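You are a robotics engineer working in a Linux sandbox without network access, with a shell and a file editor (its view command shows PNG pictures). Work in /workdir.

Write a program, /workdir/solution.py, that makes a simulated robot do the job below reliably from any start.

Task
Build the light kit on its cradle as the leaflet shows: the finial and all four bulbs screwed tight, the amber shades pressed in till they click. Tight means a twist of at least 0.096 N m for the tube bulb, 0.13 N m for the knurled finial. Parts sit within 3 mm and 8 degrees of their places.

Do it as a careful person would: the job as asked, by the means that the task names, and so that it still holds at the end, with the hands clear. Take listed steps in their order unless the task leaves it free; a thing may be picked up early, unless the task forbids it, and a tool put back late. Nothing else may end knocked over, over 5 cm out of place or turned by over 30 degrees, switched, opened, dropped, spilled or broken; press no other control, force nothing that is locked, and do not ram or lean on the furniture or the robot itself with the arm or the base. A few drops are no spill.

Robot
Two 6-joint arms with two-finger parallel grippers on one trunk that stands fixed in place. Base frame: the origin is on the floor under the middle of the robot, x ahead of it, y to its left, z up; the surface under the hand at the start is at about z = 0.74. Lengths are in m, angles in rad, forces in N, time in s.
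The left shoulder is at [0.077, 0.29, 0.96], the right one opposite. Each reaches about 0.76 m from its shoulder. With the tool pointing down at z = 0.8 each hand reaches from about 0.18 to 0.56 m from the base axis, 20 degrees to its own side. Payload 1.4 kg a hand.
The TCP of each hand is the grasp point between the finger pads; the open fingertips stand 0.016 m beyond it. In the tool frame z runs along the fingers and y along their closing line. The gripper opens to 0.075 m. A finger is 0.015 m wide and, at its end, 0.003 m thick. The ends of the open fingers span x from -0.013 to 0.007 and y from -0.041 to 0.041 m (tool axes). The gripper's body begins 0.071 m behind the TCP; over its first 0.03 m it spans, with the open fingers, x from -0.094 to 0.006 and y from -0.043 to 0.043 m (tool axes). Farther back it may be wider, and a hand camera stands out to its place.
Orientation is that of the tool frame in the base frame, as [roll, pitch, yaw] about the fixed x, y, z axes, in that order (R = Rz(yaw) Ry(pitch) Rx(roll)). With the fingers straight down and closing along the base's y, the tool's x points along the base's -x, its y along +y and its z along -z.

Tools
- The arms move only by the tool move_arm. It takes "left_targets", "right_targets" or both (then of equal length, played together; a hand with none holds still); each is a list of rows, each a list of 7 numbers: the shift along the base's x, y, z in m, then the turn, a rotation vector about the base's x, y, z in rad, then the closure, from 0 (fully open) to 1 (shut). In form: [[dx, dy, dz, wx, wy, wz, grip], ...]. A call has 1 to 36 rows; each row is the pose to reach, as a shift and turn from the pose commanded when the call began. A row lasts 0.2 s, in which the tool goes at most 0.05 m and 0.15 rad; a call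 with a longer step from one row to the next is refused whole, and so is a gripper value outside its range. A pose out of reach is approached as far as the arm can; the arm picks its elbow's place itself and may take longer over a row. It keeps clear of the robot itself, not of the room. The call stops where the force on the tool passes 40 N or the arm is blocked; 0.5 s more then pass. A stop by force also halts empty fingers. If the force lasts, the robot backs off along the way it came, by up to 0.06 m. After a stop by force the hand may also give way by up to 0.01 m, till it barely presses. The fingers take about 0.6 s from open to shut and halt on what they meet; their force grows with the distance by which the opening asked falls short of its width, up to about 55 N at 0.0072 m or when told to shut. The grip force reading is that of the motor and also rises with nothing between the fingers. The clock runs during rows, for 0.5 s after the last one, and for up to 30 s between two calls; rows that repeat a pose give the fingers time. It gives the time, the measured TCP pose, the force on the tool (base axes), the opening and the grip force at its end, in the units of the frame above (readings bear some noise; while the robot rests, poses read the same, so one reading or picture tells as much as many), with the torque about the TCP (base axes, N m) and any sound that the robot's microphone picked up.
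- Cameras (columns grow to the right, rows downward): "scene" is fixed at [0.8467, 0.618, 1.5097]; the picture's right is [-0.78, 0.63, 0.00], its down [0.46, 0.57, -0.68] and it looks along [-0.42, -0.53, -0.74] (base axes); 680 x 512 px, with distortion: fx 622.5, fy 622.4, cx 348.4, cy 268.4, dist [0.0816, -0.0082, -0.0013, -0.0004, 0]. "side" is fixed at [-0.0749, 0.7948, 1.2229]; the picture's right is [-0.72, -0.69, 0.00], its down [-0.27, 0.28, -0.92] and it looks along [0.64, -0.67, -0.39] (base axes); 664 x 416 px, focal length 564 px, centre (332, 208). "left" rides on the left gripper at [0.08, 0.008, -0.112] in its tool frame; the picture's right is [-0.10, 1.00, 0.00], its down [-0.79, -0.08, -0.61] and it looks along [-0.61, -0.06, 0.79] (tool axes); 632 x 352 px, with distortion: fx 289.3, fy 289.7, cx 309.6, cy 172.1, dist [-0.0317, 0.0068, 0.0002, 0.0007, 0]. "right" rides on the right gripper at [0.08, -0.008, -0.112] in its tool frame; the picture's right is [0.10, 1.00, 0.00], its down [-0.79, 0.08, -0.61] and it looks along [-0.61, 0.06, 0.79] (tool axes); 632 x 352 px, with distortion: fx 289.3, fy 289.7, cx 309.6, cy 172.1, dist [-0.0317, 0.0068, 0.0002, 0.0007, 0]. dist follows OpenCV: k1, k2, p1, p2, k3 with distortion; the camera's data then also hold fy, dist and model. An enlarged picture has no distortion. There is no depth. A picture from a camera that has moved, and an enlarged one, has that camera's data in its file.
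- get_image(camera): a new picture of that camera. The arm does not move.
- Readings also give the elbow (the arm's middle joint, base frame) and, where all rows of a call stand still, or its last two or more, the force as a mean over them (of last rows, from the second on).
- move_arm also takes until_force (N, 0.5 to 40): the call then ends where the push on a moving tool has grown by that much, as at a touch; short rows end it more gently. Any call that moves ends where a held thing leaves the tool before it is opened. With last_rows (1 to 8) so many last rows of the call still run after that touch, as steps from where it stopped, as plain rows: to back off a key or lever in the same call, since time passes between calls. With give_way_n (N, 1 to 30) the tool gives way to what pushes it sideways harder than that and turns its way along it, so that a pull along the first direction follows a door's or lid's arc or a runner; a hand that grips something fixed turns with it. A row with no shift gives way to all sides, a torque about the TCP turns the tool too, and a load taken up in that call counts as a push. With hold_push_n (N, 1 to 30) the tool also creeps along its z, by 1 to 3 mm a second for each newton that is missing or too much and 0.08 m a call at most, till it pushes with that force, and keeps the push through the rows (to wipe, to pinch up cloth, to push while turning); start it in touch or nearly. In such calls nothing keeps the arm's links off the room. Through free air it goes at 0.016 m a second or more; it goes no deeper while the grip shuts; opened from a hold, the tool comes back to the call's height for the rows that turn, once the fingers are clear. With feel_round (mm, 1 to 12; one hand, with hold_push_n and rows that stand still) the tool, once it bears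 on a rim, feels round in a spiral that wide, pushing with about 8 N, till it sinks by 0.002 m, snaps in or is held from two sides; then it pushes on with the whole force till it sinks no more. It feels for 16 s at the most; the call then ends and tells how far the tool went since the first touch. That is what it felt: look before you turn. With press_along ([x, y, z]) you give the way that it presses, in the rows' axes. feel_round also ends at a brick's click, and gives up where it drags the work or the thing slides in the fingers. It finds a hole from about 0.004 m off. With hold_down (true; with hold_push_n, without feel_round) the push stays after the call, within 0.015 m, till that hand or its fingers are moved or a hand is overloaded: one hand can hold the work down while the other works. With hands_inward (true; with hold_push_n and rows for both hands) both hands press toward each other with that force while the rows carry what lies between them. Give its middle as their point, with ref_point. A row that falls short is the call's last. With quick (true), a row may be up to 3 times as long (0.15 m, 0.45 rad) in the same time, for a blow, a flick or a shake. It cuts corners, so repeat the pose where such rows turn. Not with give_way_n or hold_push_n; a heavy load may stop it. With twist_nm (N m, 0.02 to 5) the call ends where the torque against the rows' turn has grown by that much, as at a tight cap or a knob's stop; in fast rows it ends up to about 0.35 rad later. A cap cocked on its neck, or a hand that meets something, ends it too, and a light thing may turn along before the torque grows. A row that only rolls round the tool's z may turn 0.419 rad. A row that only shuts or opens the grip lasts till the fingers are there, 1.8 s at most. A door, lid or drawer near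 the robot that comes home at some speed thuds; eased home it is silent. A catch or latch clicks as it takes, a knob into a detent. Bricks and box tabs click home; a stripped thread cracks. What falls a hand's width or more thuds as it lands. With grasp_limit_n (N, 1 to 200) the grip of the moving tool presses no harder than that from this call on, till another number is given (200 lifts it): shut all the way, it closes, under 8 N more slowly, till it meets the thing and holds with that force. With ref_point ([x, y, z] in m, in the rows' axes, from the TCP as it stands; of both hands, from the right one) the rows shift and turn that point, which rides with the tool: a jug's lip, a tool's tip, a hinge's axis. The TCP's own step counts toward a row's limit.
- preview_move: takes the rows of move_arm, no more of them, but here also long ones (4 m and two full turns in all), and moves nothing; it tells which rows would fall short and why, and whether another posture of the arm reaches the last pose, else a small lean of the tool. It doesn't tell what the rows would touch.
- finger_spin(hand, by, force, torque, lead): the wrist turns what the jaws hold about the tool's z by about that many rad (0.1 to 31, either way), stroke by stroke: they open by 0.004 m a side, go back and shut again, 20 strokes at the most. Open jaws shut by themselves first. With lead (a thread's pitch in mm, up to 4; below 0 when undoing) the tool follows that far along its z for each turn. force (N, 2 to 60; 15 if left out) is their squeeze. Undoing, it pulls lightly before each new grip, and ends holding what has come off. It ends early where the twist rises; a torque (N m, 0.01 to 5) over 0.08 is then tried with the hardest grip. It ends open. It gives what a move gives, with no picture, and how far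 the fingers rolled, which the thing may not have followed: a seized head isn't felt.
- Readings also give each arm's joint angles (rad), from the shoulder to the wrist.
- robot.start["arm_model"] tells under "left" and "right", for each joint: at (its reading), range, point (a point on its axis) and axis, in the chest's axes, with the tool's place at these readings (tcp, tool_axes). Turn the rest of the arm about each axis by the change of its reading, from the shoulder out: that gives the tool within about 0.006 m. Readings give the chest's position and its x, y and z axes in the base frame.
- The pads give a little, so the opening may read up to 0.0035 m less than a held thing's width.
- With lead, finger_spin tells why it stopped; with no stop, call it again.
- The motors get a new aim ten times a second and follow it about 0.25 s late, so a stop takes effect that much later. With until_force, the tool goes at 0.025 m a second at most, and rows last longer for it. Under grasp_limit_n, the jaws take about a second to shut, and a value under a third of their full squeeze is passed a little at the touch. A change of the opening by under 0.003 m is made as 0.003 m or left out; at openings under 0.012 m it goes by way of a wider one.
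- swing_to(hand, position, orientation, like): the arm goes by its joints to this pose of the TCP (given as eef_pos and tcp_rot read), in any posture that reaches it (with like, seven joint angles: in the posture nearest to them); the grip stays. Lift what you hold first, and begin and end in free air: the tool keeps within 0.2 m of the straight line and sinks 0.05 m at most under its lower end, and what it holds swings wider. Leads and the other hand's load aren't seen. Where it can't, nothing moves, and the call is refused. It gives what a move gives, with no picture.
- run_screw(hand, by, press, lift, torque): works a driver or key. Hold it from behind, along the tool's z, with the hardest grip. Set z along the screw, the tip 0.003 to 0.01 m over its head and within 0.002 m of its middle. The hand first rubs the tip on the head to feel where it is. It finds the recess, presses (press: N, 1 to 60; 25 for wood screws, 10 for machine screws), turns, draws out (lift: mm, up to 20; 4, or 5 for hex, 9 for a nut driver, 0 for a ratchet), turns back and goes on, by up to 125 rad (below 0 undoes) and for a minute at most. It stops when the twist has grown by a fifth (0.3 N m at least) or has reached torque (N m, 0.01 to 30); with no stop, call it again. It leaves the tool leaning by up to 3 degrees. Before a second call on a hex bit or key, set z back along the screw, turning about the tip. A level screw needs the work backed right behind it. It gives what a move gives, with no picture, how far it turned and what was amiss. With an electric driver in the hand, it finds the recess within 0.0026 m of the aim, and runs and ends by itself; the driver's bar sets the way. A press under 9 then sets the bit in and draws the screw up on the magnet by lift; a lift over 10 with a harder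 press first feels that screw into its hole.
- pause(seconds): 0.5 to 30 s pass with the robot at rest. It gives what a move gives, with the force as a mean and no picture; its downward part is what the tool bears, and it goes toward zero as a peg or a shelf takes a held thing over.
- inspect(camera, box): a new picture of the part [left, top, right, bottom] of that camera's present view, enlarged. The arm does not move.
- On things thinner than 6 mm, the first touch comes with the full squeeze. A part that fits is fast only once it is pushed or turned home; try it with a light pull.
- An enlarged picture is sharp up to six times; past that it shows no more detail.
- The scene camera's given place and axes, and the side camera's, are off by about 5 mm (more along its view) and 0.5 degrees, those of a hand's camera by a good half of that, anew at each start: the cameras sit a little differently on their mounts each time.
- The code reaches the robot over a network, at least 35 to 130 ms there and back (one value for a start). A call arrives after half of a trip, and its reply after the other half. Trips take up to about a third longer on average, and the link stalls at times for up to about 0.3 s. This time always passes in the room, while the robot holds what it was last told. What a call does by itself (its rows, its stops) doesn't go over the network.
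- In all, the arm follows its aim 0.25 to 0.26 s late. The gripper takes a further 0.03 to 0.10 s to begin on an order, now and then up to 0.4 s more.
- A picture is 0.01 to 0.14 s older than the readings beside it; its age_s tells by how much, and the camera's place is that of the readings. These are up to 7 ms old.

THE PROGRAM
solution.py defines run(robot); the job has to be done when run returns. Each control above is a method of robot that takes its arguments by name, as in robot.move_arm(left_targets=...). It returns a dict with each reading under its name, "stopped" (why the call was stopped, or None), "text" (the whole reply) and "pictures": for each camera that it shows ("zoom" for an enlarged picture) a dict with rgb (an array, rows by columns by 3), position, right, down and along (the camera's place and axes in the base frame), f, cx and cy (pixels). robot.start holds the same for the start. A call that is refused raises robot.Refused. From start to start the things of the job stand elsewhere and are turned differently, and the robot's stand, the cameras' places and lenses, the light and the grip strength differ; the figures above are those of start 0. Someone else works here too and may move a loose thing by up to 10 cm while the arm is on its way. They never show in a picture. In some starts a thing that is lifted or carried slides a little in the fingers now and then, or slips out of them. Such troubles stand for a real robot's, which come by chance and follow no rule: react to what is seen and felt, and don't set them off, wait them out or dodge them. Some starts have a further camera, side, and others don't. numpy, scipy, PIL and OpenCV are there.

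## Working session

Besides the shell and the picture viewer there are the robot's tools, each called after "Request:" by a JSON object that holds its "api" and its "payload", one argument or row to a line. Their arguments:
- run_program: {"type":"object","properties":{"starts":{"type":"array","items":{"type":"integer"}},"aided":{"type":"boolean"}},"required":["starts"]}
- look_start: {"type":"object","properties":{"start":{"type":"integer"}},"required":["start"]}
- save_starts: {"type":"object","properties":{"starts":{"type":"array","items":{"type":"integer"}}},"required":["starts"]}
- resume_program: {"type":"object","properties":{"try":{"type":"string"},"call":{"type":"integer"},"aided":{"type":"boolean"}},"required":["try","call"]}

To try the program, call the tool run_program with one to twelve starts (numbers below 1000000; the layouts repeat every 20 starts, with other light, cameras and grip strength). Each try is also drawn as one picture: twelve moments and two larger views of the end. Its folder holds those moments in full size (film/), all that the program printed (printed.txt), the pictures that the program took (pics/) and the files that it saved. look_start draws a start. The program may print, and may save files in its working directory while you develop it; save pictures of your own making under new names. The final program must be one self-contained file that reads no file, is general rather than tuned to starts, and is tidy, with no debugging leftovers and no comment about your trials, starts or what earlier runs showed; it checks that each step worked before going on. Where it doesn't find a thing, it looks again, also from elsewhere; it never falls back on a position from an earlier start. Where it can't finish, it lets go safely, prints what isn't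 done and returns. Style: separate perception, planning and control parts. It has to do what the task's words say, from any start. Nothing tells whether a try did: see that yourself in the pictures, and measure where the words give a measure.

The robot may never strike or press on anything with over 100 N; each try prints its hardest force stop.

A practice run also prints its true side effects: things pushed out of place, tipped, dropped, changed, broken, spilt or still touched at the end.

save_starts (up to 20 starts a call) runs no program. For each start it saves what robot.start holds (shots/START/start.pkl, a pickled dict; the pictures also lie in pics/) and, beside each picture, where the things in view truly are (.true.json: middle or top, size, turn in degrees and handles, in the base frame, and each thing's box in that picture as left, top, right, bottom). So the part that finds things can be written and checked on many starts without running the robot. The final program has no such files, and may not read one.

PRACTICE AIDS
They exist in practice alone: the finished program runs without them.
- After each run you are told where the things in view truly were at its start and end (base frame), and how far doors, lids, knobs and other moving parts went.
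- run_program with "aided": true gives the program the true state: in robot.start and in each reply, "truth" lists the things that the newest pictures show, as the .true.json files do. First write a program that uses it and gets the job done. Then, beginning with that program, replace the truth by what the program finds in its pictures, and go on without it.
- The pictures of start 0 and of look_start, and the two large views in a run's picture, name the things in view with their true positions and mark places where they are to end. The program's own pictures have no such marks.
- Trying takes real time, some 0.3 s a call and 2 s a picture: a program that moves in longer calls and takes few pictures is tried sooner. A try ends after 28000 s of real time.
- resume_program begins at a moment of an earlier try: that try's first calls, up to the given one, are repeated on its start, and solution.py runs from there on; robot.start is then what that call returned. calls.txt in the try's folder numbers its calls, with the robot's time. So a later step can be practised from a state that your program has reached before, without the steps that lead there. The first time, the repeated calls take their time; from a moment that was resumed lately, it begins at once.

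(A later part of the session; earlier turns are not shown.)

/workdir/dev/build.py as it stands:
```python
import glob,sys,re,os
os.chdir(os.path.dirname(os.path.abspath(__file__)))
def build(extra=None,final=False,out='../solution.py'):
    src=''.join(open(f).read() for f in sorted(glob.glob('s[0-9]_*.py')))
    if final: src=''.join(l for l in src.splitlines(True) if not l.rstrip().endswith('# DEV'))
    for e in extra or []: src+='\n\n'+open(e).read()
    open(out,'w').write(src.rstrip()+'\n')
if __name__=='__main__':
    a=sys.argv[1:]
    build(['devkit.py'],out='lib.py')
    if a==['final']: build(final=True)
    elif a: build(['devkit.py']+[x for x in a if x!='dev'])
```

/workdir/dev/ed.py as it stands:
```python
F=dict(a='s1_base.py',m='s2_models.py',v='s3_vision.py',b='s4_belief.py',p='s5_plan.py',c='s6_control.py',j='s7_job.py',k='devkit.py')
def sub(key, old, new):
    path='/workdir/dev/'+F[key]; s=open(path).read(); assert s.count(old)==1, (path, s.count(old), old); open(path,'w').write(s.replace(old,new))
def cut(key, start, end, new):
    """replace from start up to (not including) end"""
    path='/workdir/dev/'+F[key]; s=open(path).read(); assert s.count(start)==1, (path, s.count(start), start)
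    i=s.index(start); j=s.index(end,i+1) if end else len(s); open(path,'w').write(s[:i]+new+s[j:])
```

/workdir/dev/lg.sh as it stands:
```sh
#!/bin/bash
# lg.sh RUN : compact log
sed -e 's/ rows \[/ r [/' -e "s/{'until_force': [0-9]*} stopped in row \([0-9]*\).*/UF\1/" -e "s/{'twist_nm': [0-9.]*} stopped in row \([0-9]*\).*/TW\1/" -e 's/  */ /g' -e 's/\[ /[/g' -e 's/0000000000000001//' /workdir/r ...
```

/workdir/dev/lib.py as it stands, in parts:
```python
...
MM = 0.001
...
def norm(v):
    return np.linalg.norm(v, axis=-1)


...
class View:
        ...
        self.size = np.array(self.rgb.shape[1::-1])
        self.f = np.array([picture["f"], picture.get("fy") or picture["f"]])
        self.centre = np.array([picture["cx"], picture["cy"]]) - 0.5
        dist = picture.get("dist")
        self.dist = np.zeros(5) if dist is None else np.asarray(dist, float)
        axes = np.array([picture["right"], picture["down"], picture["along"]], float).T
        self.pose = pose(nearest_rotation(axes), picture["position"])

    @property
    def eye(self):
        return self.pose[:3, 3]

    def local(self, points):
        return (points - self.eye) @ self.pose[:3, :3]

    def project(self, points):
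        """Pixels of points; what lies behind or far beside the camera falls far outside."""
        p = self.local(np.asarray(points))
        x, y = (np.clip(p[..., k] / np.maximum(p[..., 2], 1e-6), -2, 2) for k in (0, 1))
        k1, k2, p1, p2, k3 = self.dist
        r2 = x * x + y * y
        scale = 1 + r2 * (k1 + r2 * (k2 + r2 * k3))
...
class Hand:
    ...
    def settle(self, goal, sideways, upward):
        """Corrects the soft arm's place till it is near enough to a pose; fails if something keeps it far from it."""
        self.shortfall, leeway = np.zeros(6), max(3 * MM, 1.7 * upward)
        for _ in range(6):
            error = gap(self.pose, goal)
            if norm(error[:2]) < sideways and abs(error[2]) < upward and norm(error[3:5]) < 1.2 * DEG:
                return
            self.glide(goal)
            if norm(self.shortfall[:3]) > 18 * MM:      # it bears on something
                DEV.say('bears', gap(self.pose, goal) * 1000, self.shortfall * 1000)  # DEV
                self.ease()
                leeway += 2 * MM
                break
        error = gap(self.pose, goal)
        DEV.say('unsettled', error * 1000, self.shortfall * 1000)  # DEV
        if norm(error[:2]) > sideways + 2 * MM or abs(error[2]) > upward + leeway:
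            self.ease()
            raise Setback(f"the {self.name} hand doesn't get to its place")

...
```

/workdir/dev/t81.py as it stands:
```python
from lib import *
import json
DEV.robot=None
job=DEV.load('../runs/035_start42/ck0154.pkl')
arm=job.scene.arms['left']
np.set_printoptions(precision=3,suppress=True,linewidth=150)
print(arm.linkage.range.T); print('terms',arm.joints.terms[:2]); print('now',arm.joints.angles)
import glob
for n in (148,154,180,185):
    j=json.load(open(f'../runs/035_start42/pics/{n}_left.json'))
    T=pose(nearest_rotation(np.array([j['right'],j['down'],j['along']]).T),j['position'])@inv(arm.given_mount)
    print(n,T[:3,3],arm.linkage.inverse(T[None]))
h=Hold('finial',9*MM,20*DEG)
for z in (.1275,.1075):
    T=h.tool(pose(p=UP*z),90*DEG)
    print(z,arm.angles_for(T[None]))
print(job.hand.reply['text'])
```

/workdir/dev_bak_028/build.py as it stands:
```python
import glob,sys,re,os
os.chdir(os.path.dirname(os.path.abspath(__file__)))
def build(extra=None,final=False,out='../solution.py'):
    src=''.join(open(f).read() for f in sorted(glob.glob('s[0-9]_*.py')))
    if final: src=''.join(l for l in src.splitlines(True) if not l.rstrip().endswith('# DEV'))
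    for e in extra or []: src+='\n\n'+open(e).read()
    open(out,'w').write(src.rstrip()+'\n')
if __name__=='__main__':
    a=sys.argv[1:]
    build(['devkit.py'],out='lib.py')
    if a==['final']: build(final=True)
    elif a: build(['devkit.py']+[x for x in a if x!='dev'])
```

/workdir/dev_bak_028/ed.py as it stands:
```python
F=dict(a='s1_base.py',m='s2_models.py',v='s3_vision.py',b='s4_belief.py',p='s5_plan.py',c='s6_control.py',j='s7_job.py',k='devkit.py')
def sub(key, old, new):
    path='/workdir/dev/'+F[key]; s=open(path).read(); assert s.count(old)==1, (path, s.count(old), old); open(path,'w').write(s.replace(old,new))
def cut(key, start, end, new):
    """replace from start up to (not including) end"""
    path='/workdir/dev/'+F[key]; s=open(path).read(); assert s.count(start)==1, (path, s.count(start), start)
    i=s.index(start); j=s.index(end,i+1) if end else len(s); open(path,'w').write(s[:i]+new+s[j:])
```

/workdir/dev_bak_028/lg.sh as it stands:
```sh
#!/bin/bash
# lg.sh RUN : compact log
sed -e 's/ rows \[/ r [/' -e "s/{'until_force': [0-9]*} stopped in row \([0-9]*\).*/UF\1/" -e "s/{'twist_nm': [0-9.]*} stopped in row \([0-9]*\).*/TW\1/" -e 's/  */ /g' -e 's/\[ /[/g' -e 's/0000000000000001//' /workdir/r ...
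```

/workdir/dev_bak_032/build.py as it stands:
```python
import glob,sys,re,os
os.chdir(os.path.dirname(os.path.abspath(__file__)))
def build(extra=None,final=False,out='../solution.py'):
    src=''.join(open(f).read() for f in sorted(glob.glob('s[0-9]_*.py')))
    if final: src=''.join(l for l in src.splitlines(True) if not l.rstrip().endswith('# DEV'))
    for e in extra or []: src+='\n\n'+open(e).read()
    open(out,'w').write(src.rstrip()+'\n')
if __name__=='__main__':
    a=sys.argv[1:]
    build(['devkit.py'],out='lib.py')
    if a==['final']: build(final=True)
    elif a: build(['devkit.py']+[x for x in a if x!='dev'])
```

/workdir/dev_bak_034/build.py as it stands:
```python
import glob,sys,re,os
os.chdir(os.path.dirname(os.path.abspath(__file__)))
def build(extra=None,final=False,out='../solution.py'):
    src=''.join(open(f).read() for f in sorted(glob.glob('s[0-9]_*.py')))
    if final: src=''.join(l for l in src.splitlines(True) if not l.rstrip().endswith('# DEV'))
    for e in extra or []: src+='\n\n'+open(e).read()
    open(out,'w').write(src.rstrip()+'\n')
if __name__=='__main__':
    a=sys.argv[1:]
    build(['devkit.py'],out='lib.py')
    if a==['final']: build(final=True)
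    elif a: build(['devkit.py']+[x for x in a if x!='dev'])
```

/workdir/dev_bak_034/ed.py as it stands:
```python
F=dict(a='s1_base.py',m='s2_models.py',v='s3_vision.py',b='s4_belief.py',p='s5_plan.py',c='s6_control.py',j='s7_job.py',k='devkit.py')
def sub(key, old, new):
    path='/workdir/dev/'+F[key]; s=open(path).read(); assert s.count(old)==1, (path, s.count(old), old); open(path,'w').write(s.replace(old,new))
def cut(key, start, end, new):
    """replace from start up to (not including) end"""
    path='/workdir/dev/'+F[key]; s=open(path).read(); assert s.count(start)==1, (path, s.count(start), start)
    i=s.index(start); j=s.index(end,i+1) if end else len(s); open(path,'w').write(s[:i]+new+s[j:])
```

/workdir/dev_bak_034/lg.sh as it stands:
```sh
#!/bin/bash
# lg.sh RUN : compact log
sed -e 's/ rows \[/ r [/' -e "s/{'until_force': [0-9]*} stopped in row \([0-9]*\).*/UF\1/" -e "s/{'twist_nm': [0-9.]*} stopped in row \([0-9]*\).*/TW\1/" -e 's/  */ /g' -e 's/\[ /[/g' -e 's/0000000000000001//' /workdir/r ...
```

```bash
cd /workdir/dev && ls ../runs/035_start42/pics | grep -e '^1[4-8]._left.json' | tr '\n' ' '; sed -i 's/for n in (148,154,180,185):/for f in sorted(glob.glob("..\/runs\/035_start42\/pics\/1[4-8]?_left.json")):/; s/j=json.load(open(f.*/j=json.load(open(f)); n=f[-13:-10]/' t81.py; python3 t81.py
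```

```text
143_left.json 153_left.json 157_left.json 161_left.json 167_left.json 172_left.json 180_left.json 183_left.json [[-2.583 -1.536  0.035 -1.536  0.035 -2.059]
 [ 3.019  2.059  3.054  1.536  3.107  2.059]]
terms [[ 0.015 -0.004 -0.008  0.107  0.023  0.008]
 [ 0.     0.001  0.001  0.015  0.027 -0.   ]]
now [0.326 0.855 0.97  1.384 1.85  1.929]
143 [0.371 0.078 0.787] (array([[ 0.609,  0.411,  2.232, -0.047,  1.546, -0.002]]), array([1.992]))
153 [0.32  0.117 0.964] (array([[ 0.596,  0.229,  1.616,  1.174,  1.533, -0.01 ]]), array([1.376]))
157 [0.375 0.081 0.836] (array([[0.602, 0.327, 2.071, 0.279, 1.579, 0.076]]), array([1.831]))
161 [0.37  0.079 0.786] (array([[0.611, 0.443, 2.15 , 0.083, 1.576, 0.088]]), array([1.91]))
167 [0.368 0.082 0.812] (array([[0.608, 0.376, 2.109, 0.216, 1.576, 0.086]]), array([1.869]))
172 [0.544 0.142 0.914] (array([[0.334, 0.876, 0.822, 1.361, 1.87 , 1.917]]), array([0.582]))
180 [0.37  0.084 0.818] (array([[0.603, 0.37 , 2.087, 0.253, 1.58 , 0.094]]), array([1.847]))
183 [0.369 0.08  0.796] (array([[0.6  , 0.426, 2.118, 0.157, 1.548, 0.077]]), array([1.878]))
0.1275 (array([[0.336, 0.902, 0.841, 1.431, 1.877, 1.931]]), array([0.601]))
0.1075 (array([[0.336, 0.897, 0.931, 1.348, 1.877, 1.931]]), array([0.69]))
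time: 182.6
left_eef_pos: [0.5074, 0.1554, 0.8839]
left_tcp_rot: [-3.108, 0.285, -1.543]
left_contact_force: [-0.4, 0.0, -0.4]
left_mean force: [-0.5, -0.06, -0.44]
left_ft_torque: [0.02, -0.01, 0.0]
left_grip_width: 0.0209
left_gripper_force: 52.7
left_joint angles: [0.326, 0.855, 0.0, 0.97, 1.384, 1.85, 1.929]
left_elbow: [0.2679, 0.23, 1.1329]
right_eef_pos: [0.2661, -0.4539, 1.0182]
right_tcp_rot: [-3.129, 0.0, 3.136]
right_contact_force: [0.3, 0.7, 0.1]
right_mean force: [0.4, 0.22, 0.23]
right_ft_torque: [-0.02, 0.01, -0.02]
right_grip_width: 0.075
right_gripper_force: 0.0
right_joint angles: [-0.546, 0.086, 0.0, 1.585, 1.466, 1.581, -0.541]
right_elbow: [0.0958, -0.322, 1.223]
left joints allow a turn about the tool's z of: [0.524, 0.0]
chest position: [0.0001, -0.0001, 0.9599]
chest axes: [[1.0, 0.0, 0.0], [0.0, 1.0, 0.0], [0.0, 0.0, 1.0]]
```

```bash
cd /workdir/dev && PYTHONPATH=. python3 - <<'E'
from ed import *
sub('c','''            if norm(self.shortfall[:3]) > 18 * MM:      # it bears on something
''','''            if norm(self.shortfall[:3]) > 18 * MM and self.force > 6:       # it bears on something
''')
sub('c','''    @property
    def twist(self):''','''    @property
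    def force(self):
        return norm(self.reply[self.name + "_contact_force"])

    @property
    def twist(self):''')
E
cd /workdir; dev/lg.sh 035_start65 170 | sed -n '/DROP finial/,$p' | grep -v -e rival -e 'lean ' | head -60;  dev/lg.sh 035_start63 170 | sed -n '/DROP finial/,$p' | grep -v -e rival -e 'lean ' | head -70
```

```text
[238 343s] DROP finial [-125. -6. 93.]
[239 347s] heard 
Setback: injected
[245 352s] fitted #71 finial [-137.6 14.5 16.3] tilt [-0.89 0.31 -0.34] sup 0.94
[245 352s] missing []
[245 352s] PLAN board[-147. -66. 11.][-0.5 -0.9 0. ] left [-138. 15.][-0.89 0.31 -0.34] c1.39 h9 l-100 b8 -19/10 60/-10 [-180. -180.]
[248 371s] seen #72 finial [-136.9 14.4 14.2] tilt [-0.88 0.31 -0.35] sup 0.93
[252 375s] seen #73 finial [-136.3 14.4 13.6] tilt [-0.89 0.31 -0.34] sup 0.59
[252 375s] line [-0.98 -1.63 -1.92 2.66 9.56 -1.6 ]
[258 381s] held #74 finial [-140.7 16.5 47.9] tilt [-0.88 0.3 -0.36] sup 0.82
[267 393s] unsettled [2.65 -1.02 1.79 -3.62 -10.05 -2.39] [3.65 -1.19 1.38 -4.8 -1.94 -9.26]
[275 399s] unsettled [2.26 -0.82 2.12 -2.69 -5.52 2.02] [-0.77 1.58 -1.62 8.26 4.1 4.2 ]
[275 399s] over #76 finial [-149.6 -64.8 13.9] tilt [-0.5 -0.87 0. ] sup 0.92
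[277 401s] down #76 finial [-148.8 -65.3 10.7] tilt [-0.5 -0.87 0. ] sup 0.92
[280 403s] JUMP finial 0.34>0.12 [-3. -5. 0. 0. 0. 0.]
[281 403s] seen #77 finial [-150.1 -70. 10.7] tilt [-0.48 -0.84 -0.24] sup 0.94
[281 403s] PLAN board[-147. -86. 11.][-0.5 -0.9 0. ] left [-150. -70.][-0.48 -0.84 -0.24] c2.76 h9 l60 b13 -121/-44 -120/-30 [0. 5.]
[285 422s] seen #78 finial [-149.9 -70.3 11. ] tilt [-0.48 -0.82 -0.3 ] sup 0.82
[289 426s] seen #79 finial [-149.7 -70.4 11.4] tilt [-0.47 -0.81 -0.36] sup 0.77
[289 426s] line [1.66 -1.76 -9.19 45.34 -36.1 6.35]
[290 428s] bears [0.42 3.2 -23.46 -38.32 -3.72 15.56] [0.5 3.56 -23.5 -37.69 -2.2 18.2 ]
[291 429s] unsettled [-0.42 6.16 -24.98 -32.58 3.98 19.25] [0. 0. 0. 0. 0. 0.]
Setback: the left hand doesn't get to its place
[295 432s] PLAN board[-147. -66. 11.][-0.5 -0.9 0. ] left [-150. -70.][-0.47 -0.81 -0.36] c2.02 h9 l110 b8 -122/-1 -120/20 [0. 0.]
[297 447s] JUMP finial 0.39>0.31 [-1. -2. 0. 0. 0. 0.]
[298 447s] seen #80 finial [-151.4 -72.6 11.8] tilt [-0.46 -0.81 -0.38] sup 0.88
[302 451s] seen #81 finial [-151.4 -72.8 12.4] tilt [-0.46 -0.8 -0.38] sup 0.72
[302 451s] line [1.18 -0.34 2.41 3.19 3.32 -1.65]
[308 457s] unsettled [1.3 -0.87 -0.55 -3.4 -3.91 0.4 ] [9.73 -2.8 -5.1 -27.4 -30.58 -0.63]
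[312 460s] held #82 finial [-147.4 -70.8 39.7] tilt [-0.45 -0.82 -0.37] sup 0.85
[320 468s] over #84 finial [-146.8 -66.3 16.5] tilt [-0.5 -0.86 0. ] sup 0.88
[321 470s] l 1 r [-149.74 -72.03 18.11] F [-0.4 -0.8 -0.4] T [-0.01 -0.04 -0.02] w 21.0 g 58 UF1
[321 470s] down #84 finial [-146.6 -66.4 10.3] tilt [-0.5 -0.86 0. ] sup 0.88
[325 472s] seen #85 finial [-146.4 -63.4 10.9] tilt [-0.5 -0.86 -0.02] sup 0.89
[325 472s] PLAN finial left [-146. -63.][-0.5 -0.86 -0.02] c2.68 h9 l50 b13 -120/-41 -15/50 [-60. 65.]
[328 477s] seen #86 finial [-145.8 -62.6 11. ] tilt [-0.51 -0.86 -0.01] sup 0.88
[331 480s] seen #87 finial [-145.6 -62.6 10.8] tilt [-0.51 -0.86 -0.01] sup 0.92
[331 480s] line [-0.95 1.29 -2.76 2.44 5.82 2.4 ]
[337 486s] JUMP finial 0.32>0.25 [-0.41 -1.06 -4.18 -89.8 53.15 -8.78]
[338 486s] held #88 finial [-146.6 -59.3 40.2] tilt [-0.51 -0.86 0.06] sup 0.65
[351 506s] unsettled [1.54 -0.17 0.75 -1.04 -6.56 1.92] [0.79 -0.63 1.92 -11.38 1.72 3.02]
[351 506s] over #90 finial [-1.6 0.2 101.7] tilt [0.4 -0.1] sup 0.95
[352 508s] l 2 r [-4.49 -9.7 113.93] F [-0.4 0.1 -0.8] T [0.06 -0.05 -0.02] w 20.8 g 59 UF2
[352 508s] down #90 finial [0.2 0.2 95.5] tilt [-0.1 -0.1] sup 0.95
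[354 508s] sits #91 finial [1.1 1.5 95.1] tilt [-0.5 -0.9] sup 0.98
[360 517s] seen #92 finial [-0.1 -0.2 95.2] tilt [0.2 -0.1] sup 0.90
Done: finial
The light kit is built.
failed []
[353 527s] DROP finial [-139. -53. 32.]
[354 530s] heard 
Setback: injected
[360 534s] fitted #96 finial [-154.6 -47.2 11.6] tilt [-0.91 0.42 -0.04] sup 0.65
[360 534s] missing []
[360 534s] PLAN finial right [-155. -47.][-0.91 0.42 -0.04] c3.79 h9 l55 b13 155/-38 35/55 [10. 80.]
[365 552s] seen #97 finial [-154.4 -46.7 9.9] tilt [-0.92 0.38 0.07] sup 0.68
[370 557s] seen #98 finial [-154.4 -46.5 9.1] tilt [-0.91 0.38 0.13] sup 0.56
[370 557s] line [-0.56 -1.09 -6.67 14.5 52.45 -4.6 ]
[374 562s] JUMP finial 0.16>0.09 [1.79 -1. -16.92 -28.19 -62.83 -11.49]
[375 562s] held #99 finial [-154.6 -51.6 22. ] tilt [-0.91 0.39 0.09] sup 0.29
Setback: the finial slid in the fingers
[386 570s] over #101 finial [-154.2 -47.2 13.1] tilt [-0.92 0.38 0.13] sup 0.26
[387 571s] down #101 finial [-154.6 -47.2 3.2] tilt [-0.92 0.38 0.13] sup 0.26
[397 578s] over #103 finial [-153.2 -47.3 11.4] tilt [-0.92 0.38 0.13] sup 0.29
[399 580s] down #103 finial [-152.7 -48. 6.8] tilt [-0.91 0.38 0.13] sup 0.29
[403 582s] seen #104 finial [-154.1 -47.9 9.2] tilt [-0.91 0.38 0.19] sup 0.59
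[403 582s] PLAN finial right [-154. -48.][-0.91 0.38 0.19] c3.38 h9 l55 b13 156/-24 35/55 [10. 80.]
[406 584s] seen #105 finial [-154.3 -47.9 9.2] tilt [-0.9 0.38 0.23] sup 0.59
[410 588s] seen #106 finial [-154.4 -48.1 9.2] tilt [-0.88 0.39 0.28] sup 0.45
[410 588s] line [-0.26 1.12 -0.65 18. 43.42 -16.14]
[416 594s] unsettled [-0.72 0.45 0.29 1.17 0.52 4.74] [0.11 0.56 6.84 9.87 -8.01 0.66]
[419 597s] JUMP finial 0.16>0.07 [-0.97 0.5 -15.41 15.02 31.4 2.62]
[420 597s] held #107 finial [-158.4 -50. 25.2] tilt [-0.87 0.39 0.31] sup 0.42
Setback: the finial slid in the fingers
[434 608s] unsettled [0.97 2.49 3.79 5.24 -2.91 -0.21] [0.35 1.85 3.33 4.3 4.89 2.85]
[434 608s] over #109 finial [-155.5 -50.7 10.4] tilt [-0.88 0.39 0.28] sup 0.36
[436 610s] down #109 finial [-153.5 -48. 7.4] tilt [-0.88 0.39 0.28] sup 0.36
[440 612s] seen #110 finial [-153.7 -49.4 9.2] tilt [-0.86 0.39 0.32] sup 0.57
[443 617s] fitted #112 finial [-152.5 -47.3 11.8] tilt [-0.97 0.23 -0.05] sup 0.67
[443 617s] missing []
[443 617s] PLAN finial right [-153. -47.][-0.97 0.23 -0.05] c3.67 h9 l55 b13 167/-38 35/55 [10. 80.]
[445 633s] JUMP finial 0.19>0.15 [3. 0. 0. 0. 0. 0.]
[446 633s] seen #113 finial [-153.1 -49.3 9.5] tilt [-0.91 0.41 0.09] sup 0.70
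[451 638s] seen #114 finial [-153.5 -49.5 8.6] tilt [-0.9 0.4 0.15] sup 0.52
[451 638s] line [-1.1 0.78 -2.36 25.88 56.12 5.55]
[458 645s] JUMP finial 0.15>0.09 [1.02 -0.45 -18.49 -14.22 -31.88 0.5 ]
[459 645s] held #115 finial [-154.8 -51.3 30.4] tilt [-0.89 0.41 0.2 ] sup 0.36
Setback: the finial slid in the fingers
[468 652s] over #117 finial [-153.3 -50.4 14. ] tilt [-0.9 0.4 0.15] sup 0.48
[469 653s] down #117 finial [-152.3 -48.9 3.6] tilt [-0.9 0.4 0.15] sup 0.48
[478 659s] over #119 finial [-152.7 -50.6 12.6] tilt [-0.9 0.4 0.15] sup 0.49
[479 660s] down #119 finial [-152.1 -50.3 4.1] tilt [-0.9 0.4 0.15] sup 0.49
[489 667s] over #121 finial [-153.4 -49.5 12.9] tilt [-0.9 0.4 0.15] sup 0.50
[491 668s] down #121 finial [-152.3 -50.4 6.4] tilt [-0.9 0.41 0.15] sup 0.50
[494 671s] JUMP finial 0.29>0.23 [2. -1. 0. 0. 0. 0.]
[495 671s] seen #122 finial [-152.2 -50.2 8.8] tilt [-0.88 0.43 0.2 ] sup 0.73
[498 676s] fitted #124 finial [-151. -47.7 12.2] tilt [-0.98 0.2 -0.08] sup 0.69
[498 676s] missing []
[498 676s] PLAN finial right [-151. -48.][-0.98 0.2 -0.08] c3.74 h9 l55 b13 168/-40 35/55 [10. 80.]
[501 692s] seen #125 finial [-151.2 -48.3 11.5] tilt [-0.97 0.23 -0.04] sup 0.41
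[505 696s] seen #126 finial [-151.3 -49. 10.6] tilt [-0.96 0.29 0.01] sup 0.51
[505 696s] line [1.73 1.15 -1.7 -1.04 55.17 -64.83]
[511 701s] held #127 finial [-150.6 -52. 40.5] tilt [-0.95 0.3 0.02] sup 0.49
[514 708s] look 128 right 963 pts 0.64 sleeve0.24
[523 717s] over #129 finial [0.4 0.4 102.5] tilt [0. 0.1] sup 0.65
[527 721s] down #129 finial [-1.1 2.2 98.3] tilt [-0.2 -0.2] sup 0.65
[529 721s] sits #130 finial [-1.1 2.4 98.1] tilt [-0.2 -0.8] sup 0.61
[538 730s] over #132 finial [0.4 -2.1 101.2] tilt [-0.1 0.2] sup 0.66
[539 732s] r 2 r [-2.68 -14.07 113.76] F [-0.7 -0.6 -0.5] T [0.02 -0.03 0. ] w 20.8 g 58 UF2
[540 733s] r 1 r [-1.82 -13.51 114.48] F [-0.6 -0.7 0.4] T [0.02 0.01 0. ] w 20.8 g 58 UF1
[540 733s] down #132 finial [0.5 -1.1 97.7] tilt [-0.1 -0.4] sup 0.66
[542 733s] sits #133 finial [1.4 -0.7 97.9] tilt [-0.2 -1.1] sup 0.58
[551 742s] over #135 finial [0.4 -0.7 100.4] tilt [0. 0.4] sup 0.71
[552 743s] r 1 r [-2.94 -12.13 115.5 ] F [0.7 0.2 -0.3] T [-0.01 0.01 0.02] w 20.8 g 59 UF1
[553 744s] r 1 r [-2.99 -12.07 115.13] F [0.7 -0.3 2.4] T [-0.01 0.07 0. ] w 20.8 g 58 UF1
[553 744s] down #135 finial [-0.5 2.1 97.8] tilt [-0. -0.7] sup 0.71
[555 744s] sits #136 finial [0.9 1.4 97.5] tilt [-0.1 -2.1] sup 0.72
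[562 751s] over #138 finial [-0.7 -2.9 103.1] tilt [-0.3 -0.2] sup 0.76
[563 752s] down #138 finial [-1.8 -4.1 88.4] tilt [0.2 0.3] sup 0.76
```

```bash
cd /workdir && python3 dev/build.py dev && python3 -m py_compile solution.py && rm -rf dev_bak_036 && cp -r dev dev_bak_036; df -h /workdir | tail -1
```

```text
/dev/vda        252G  4.9G   77G   6% /
```

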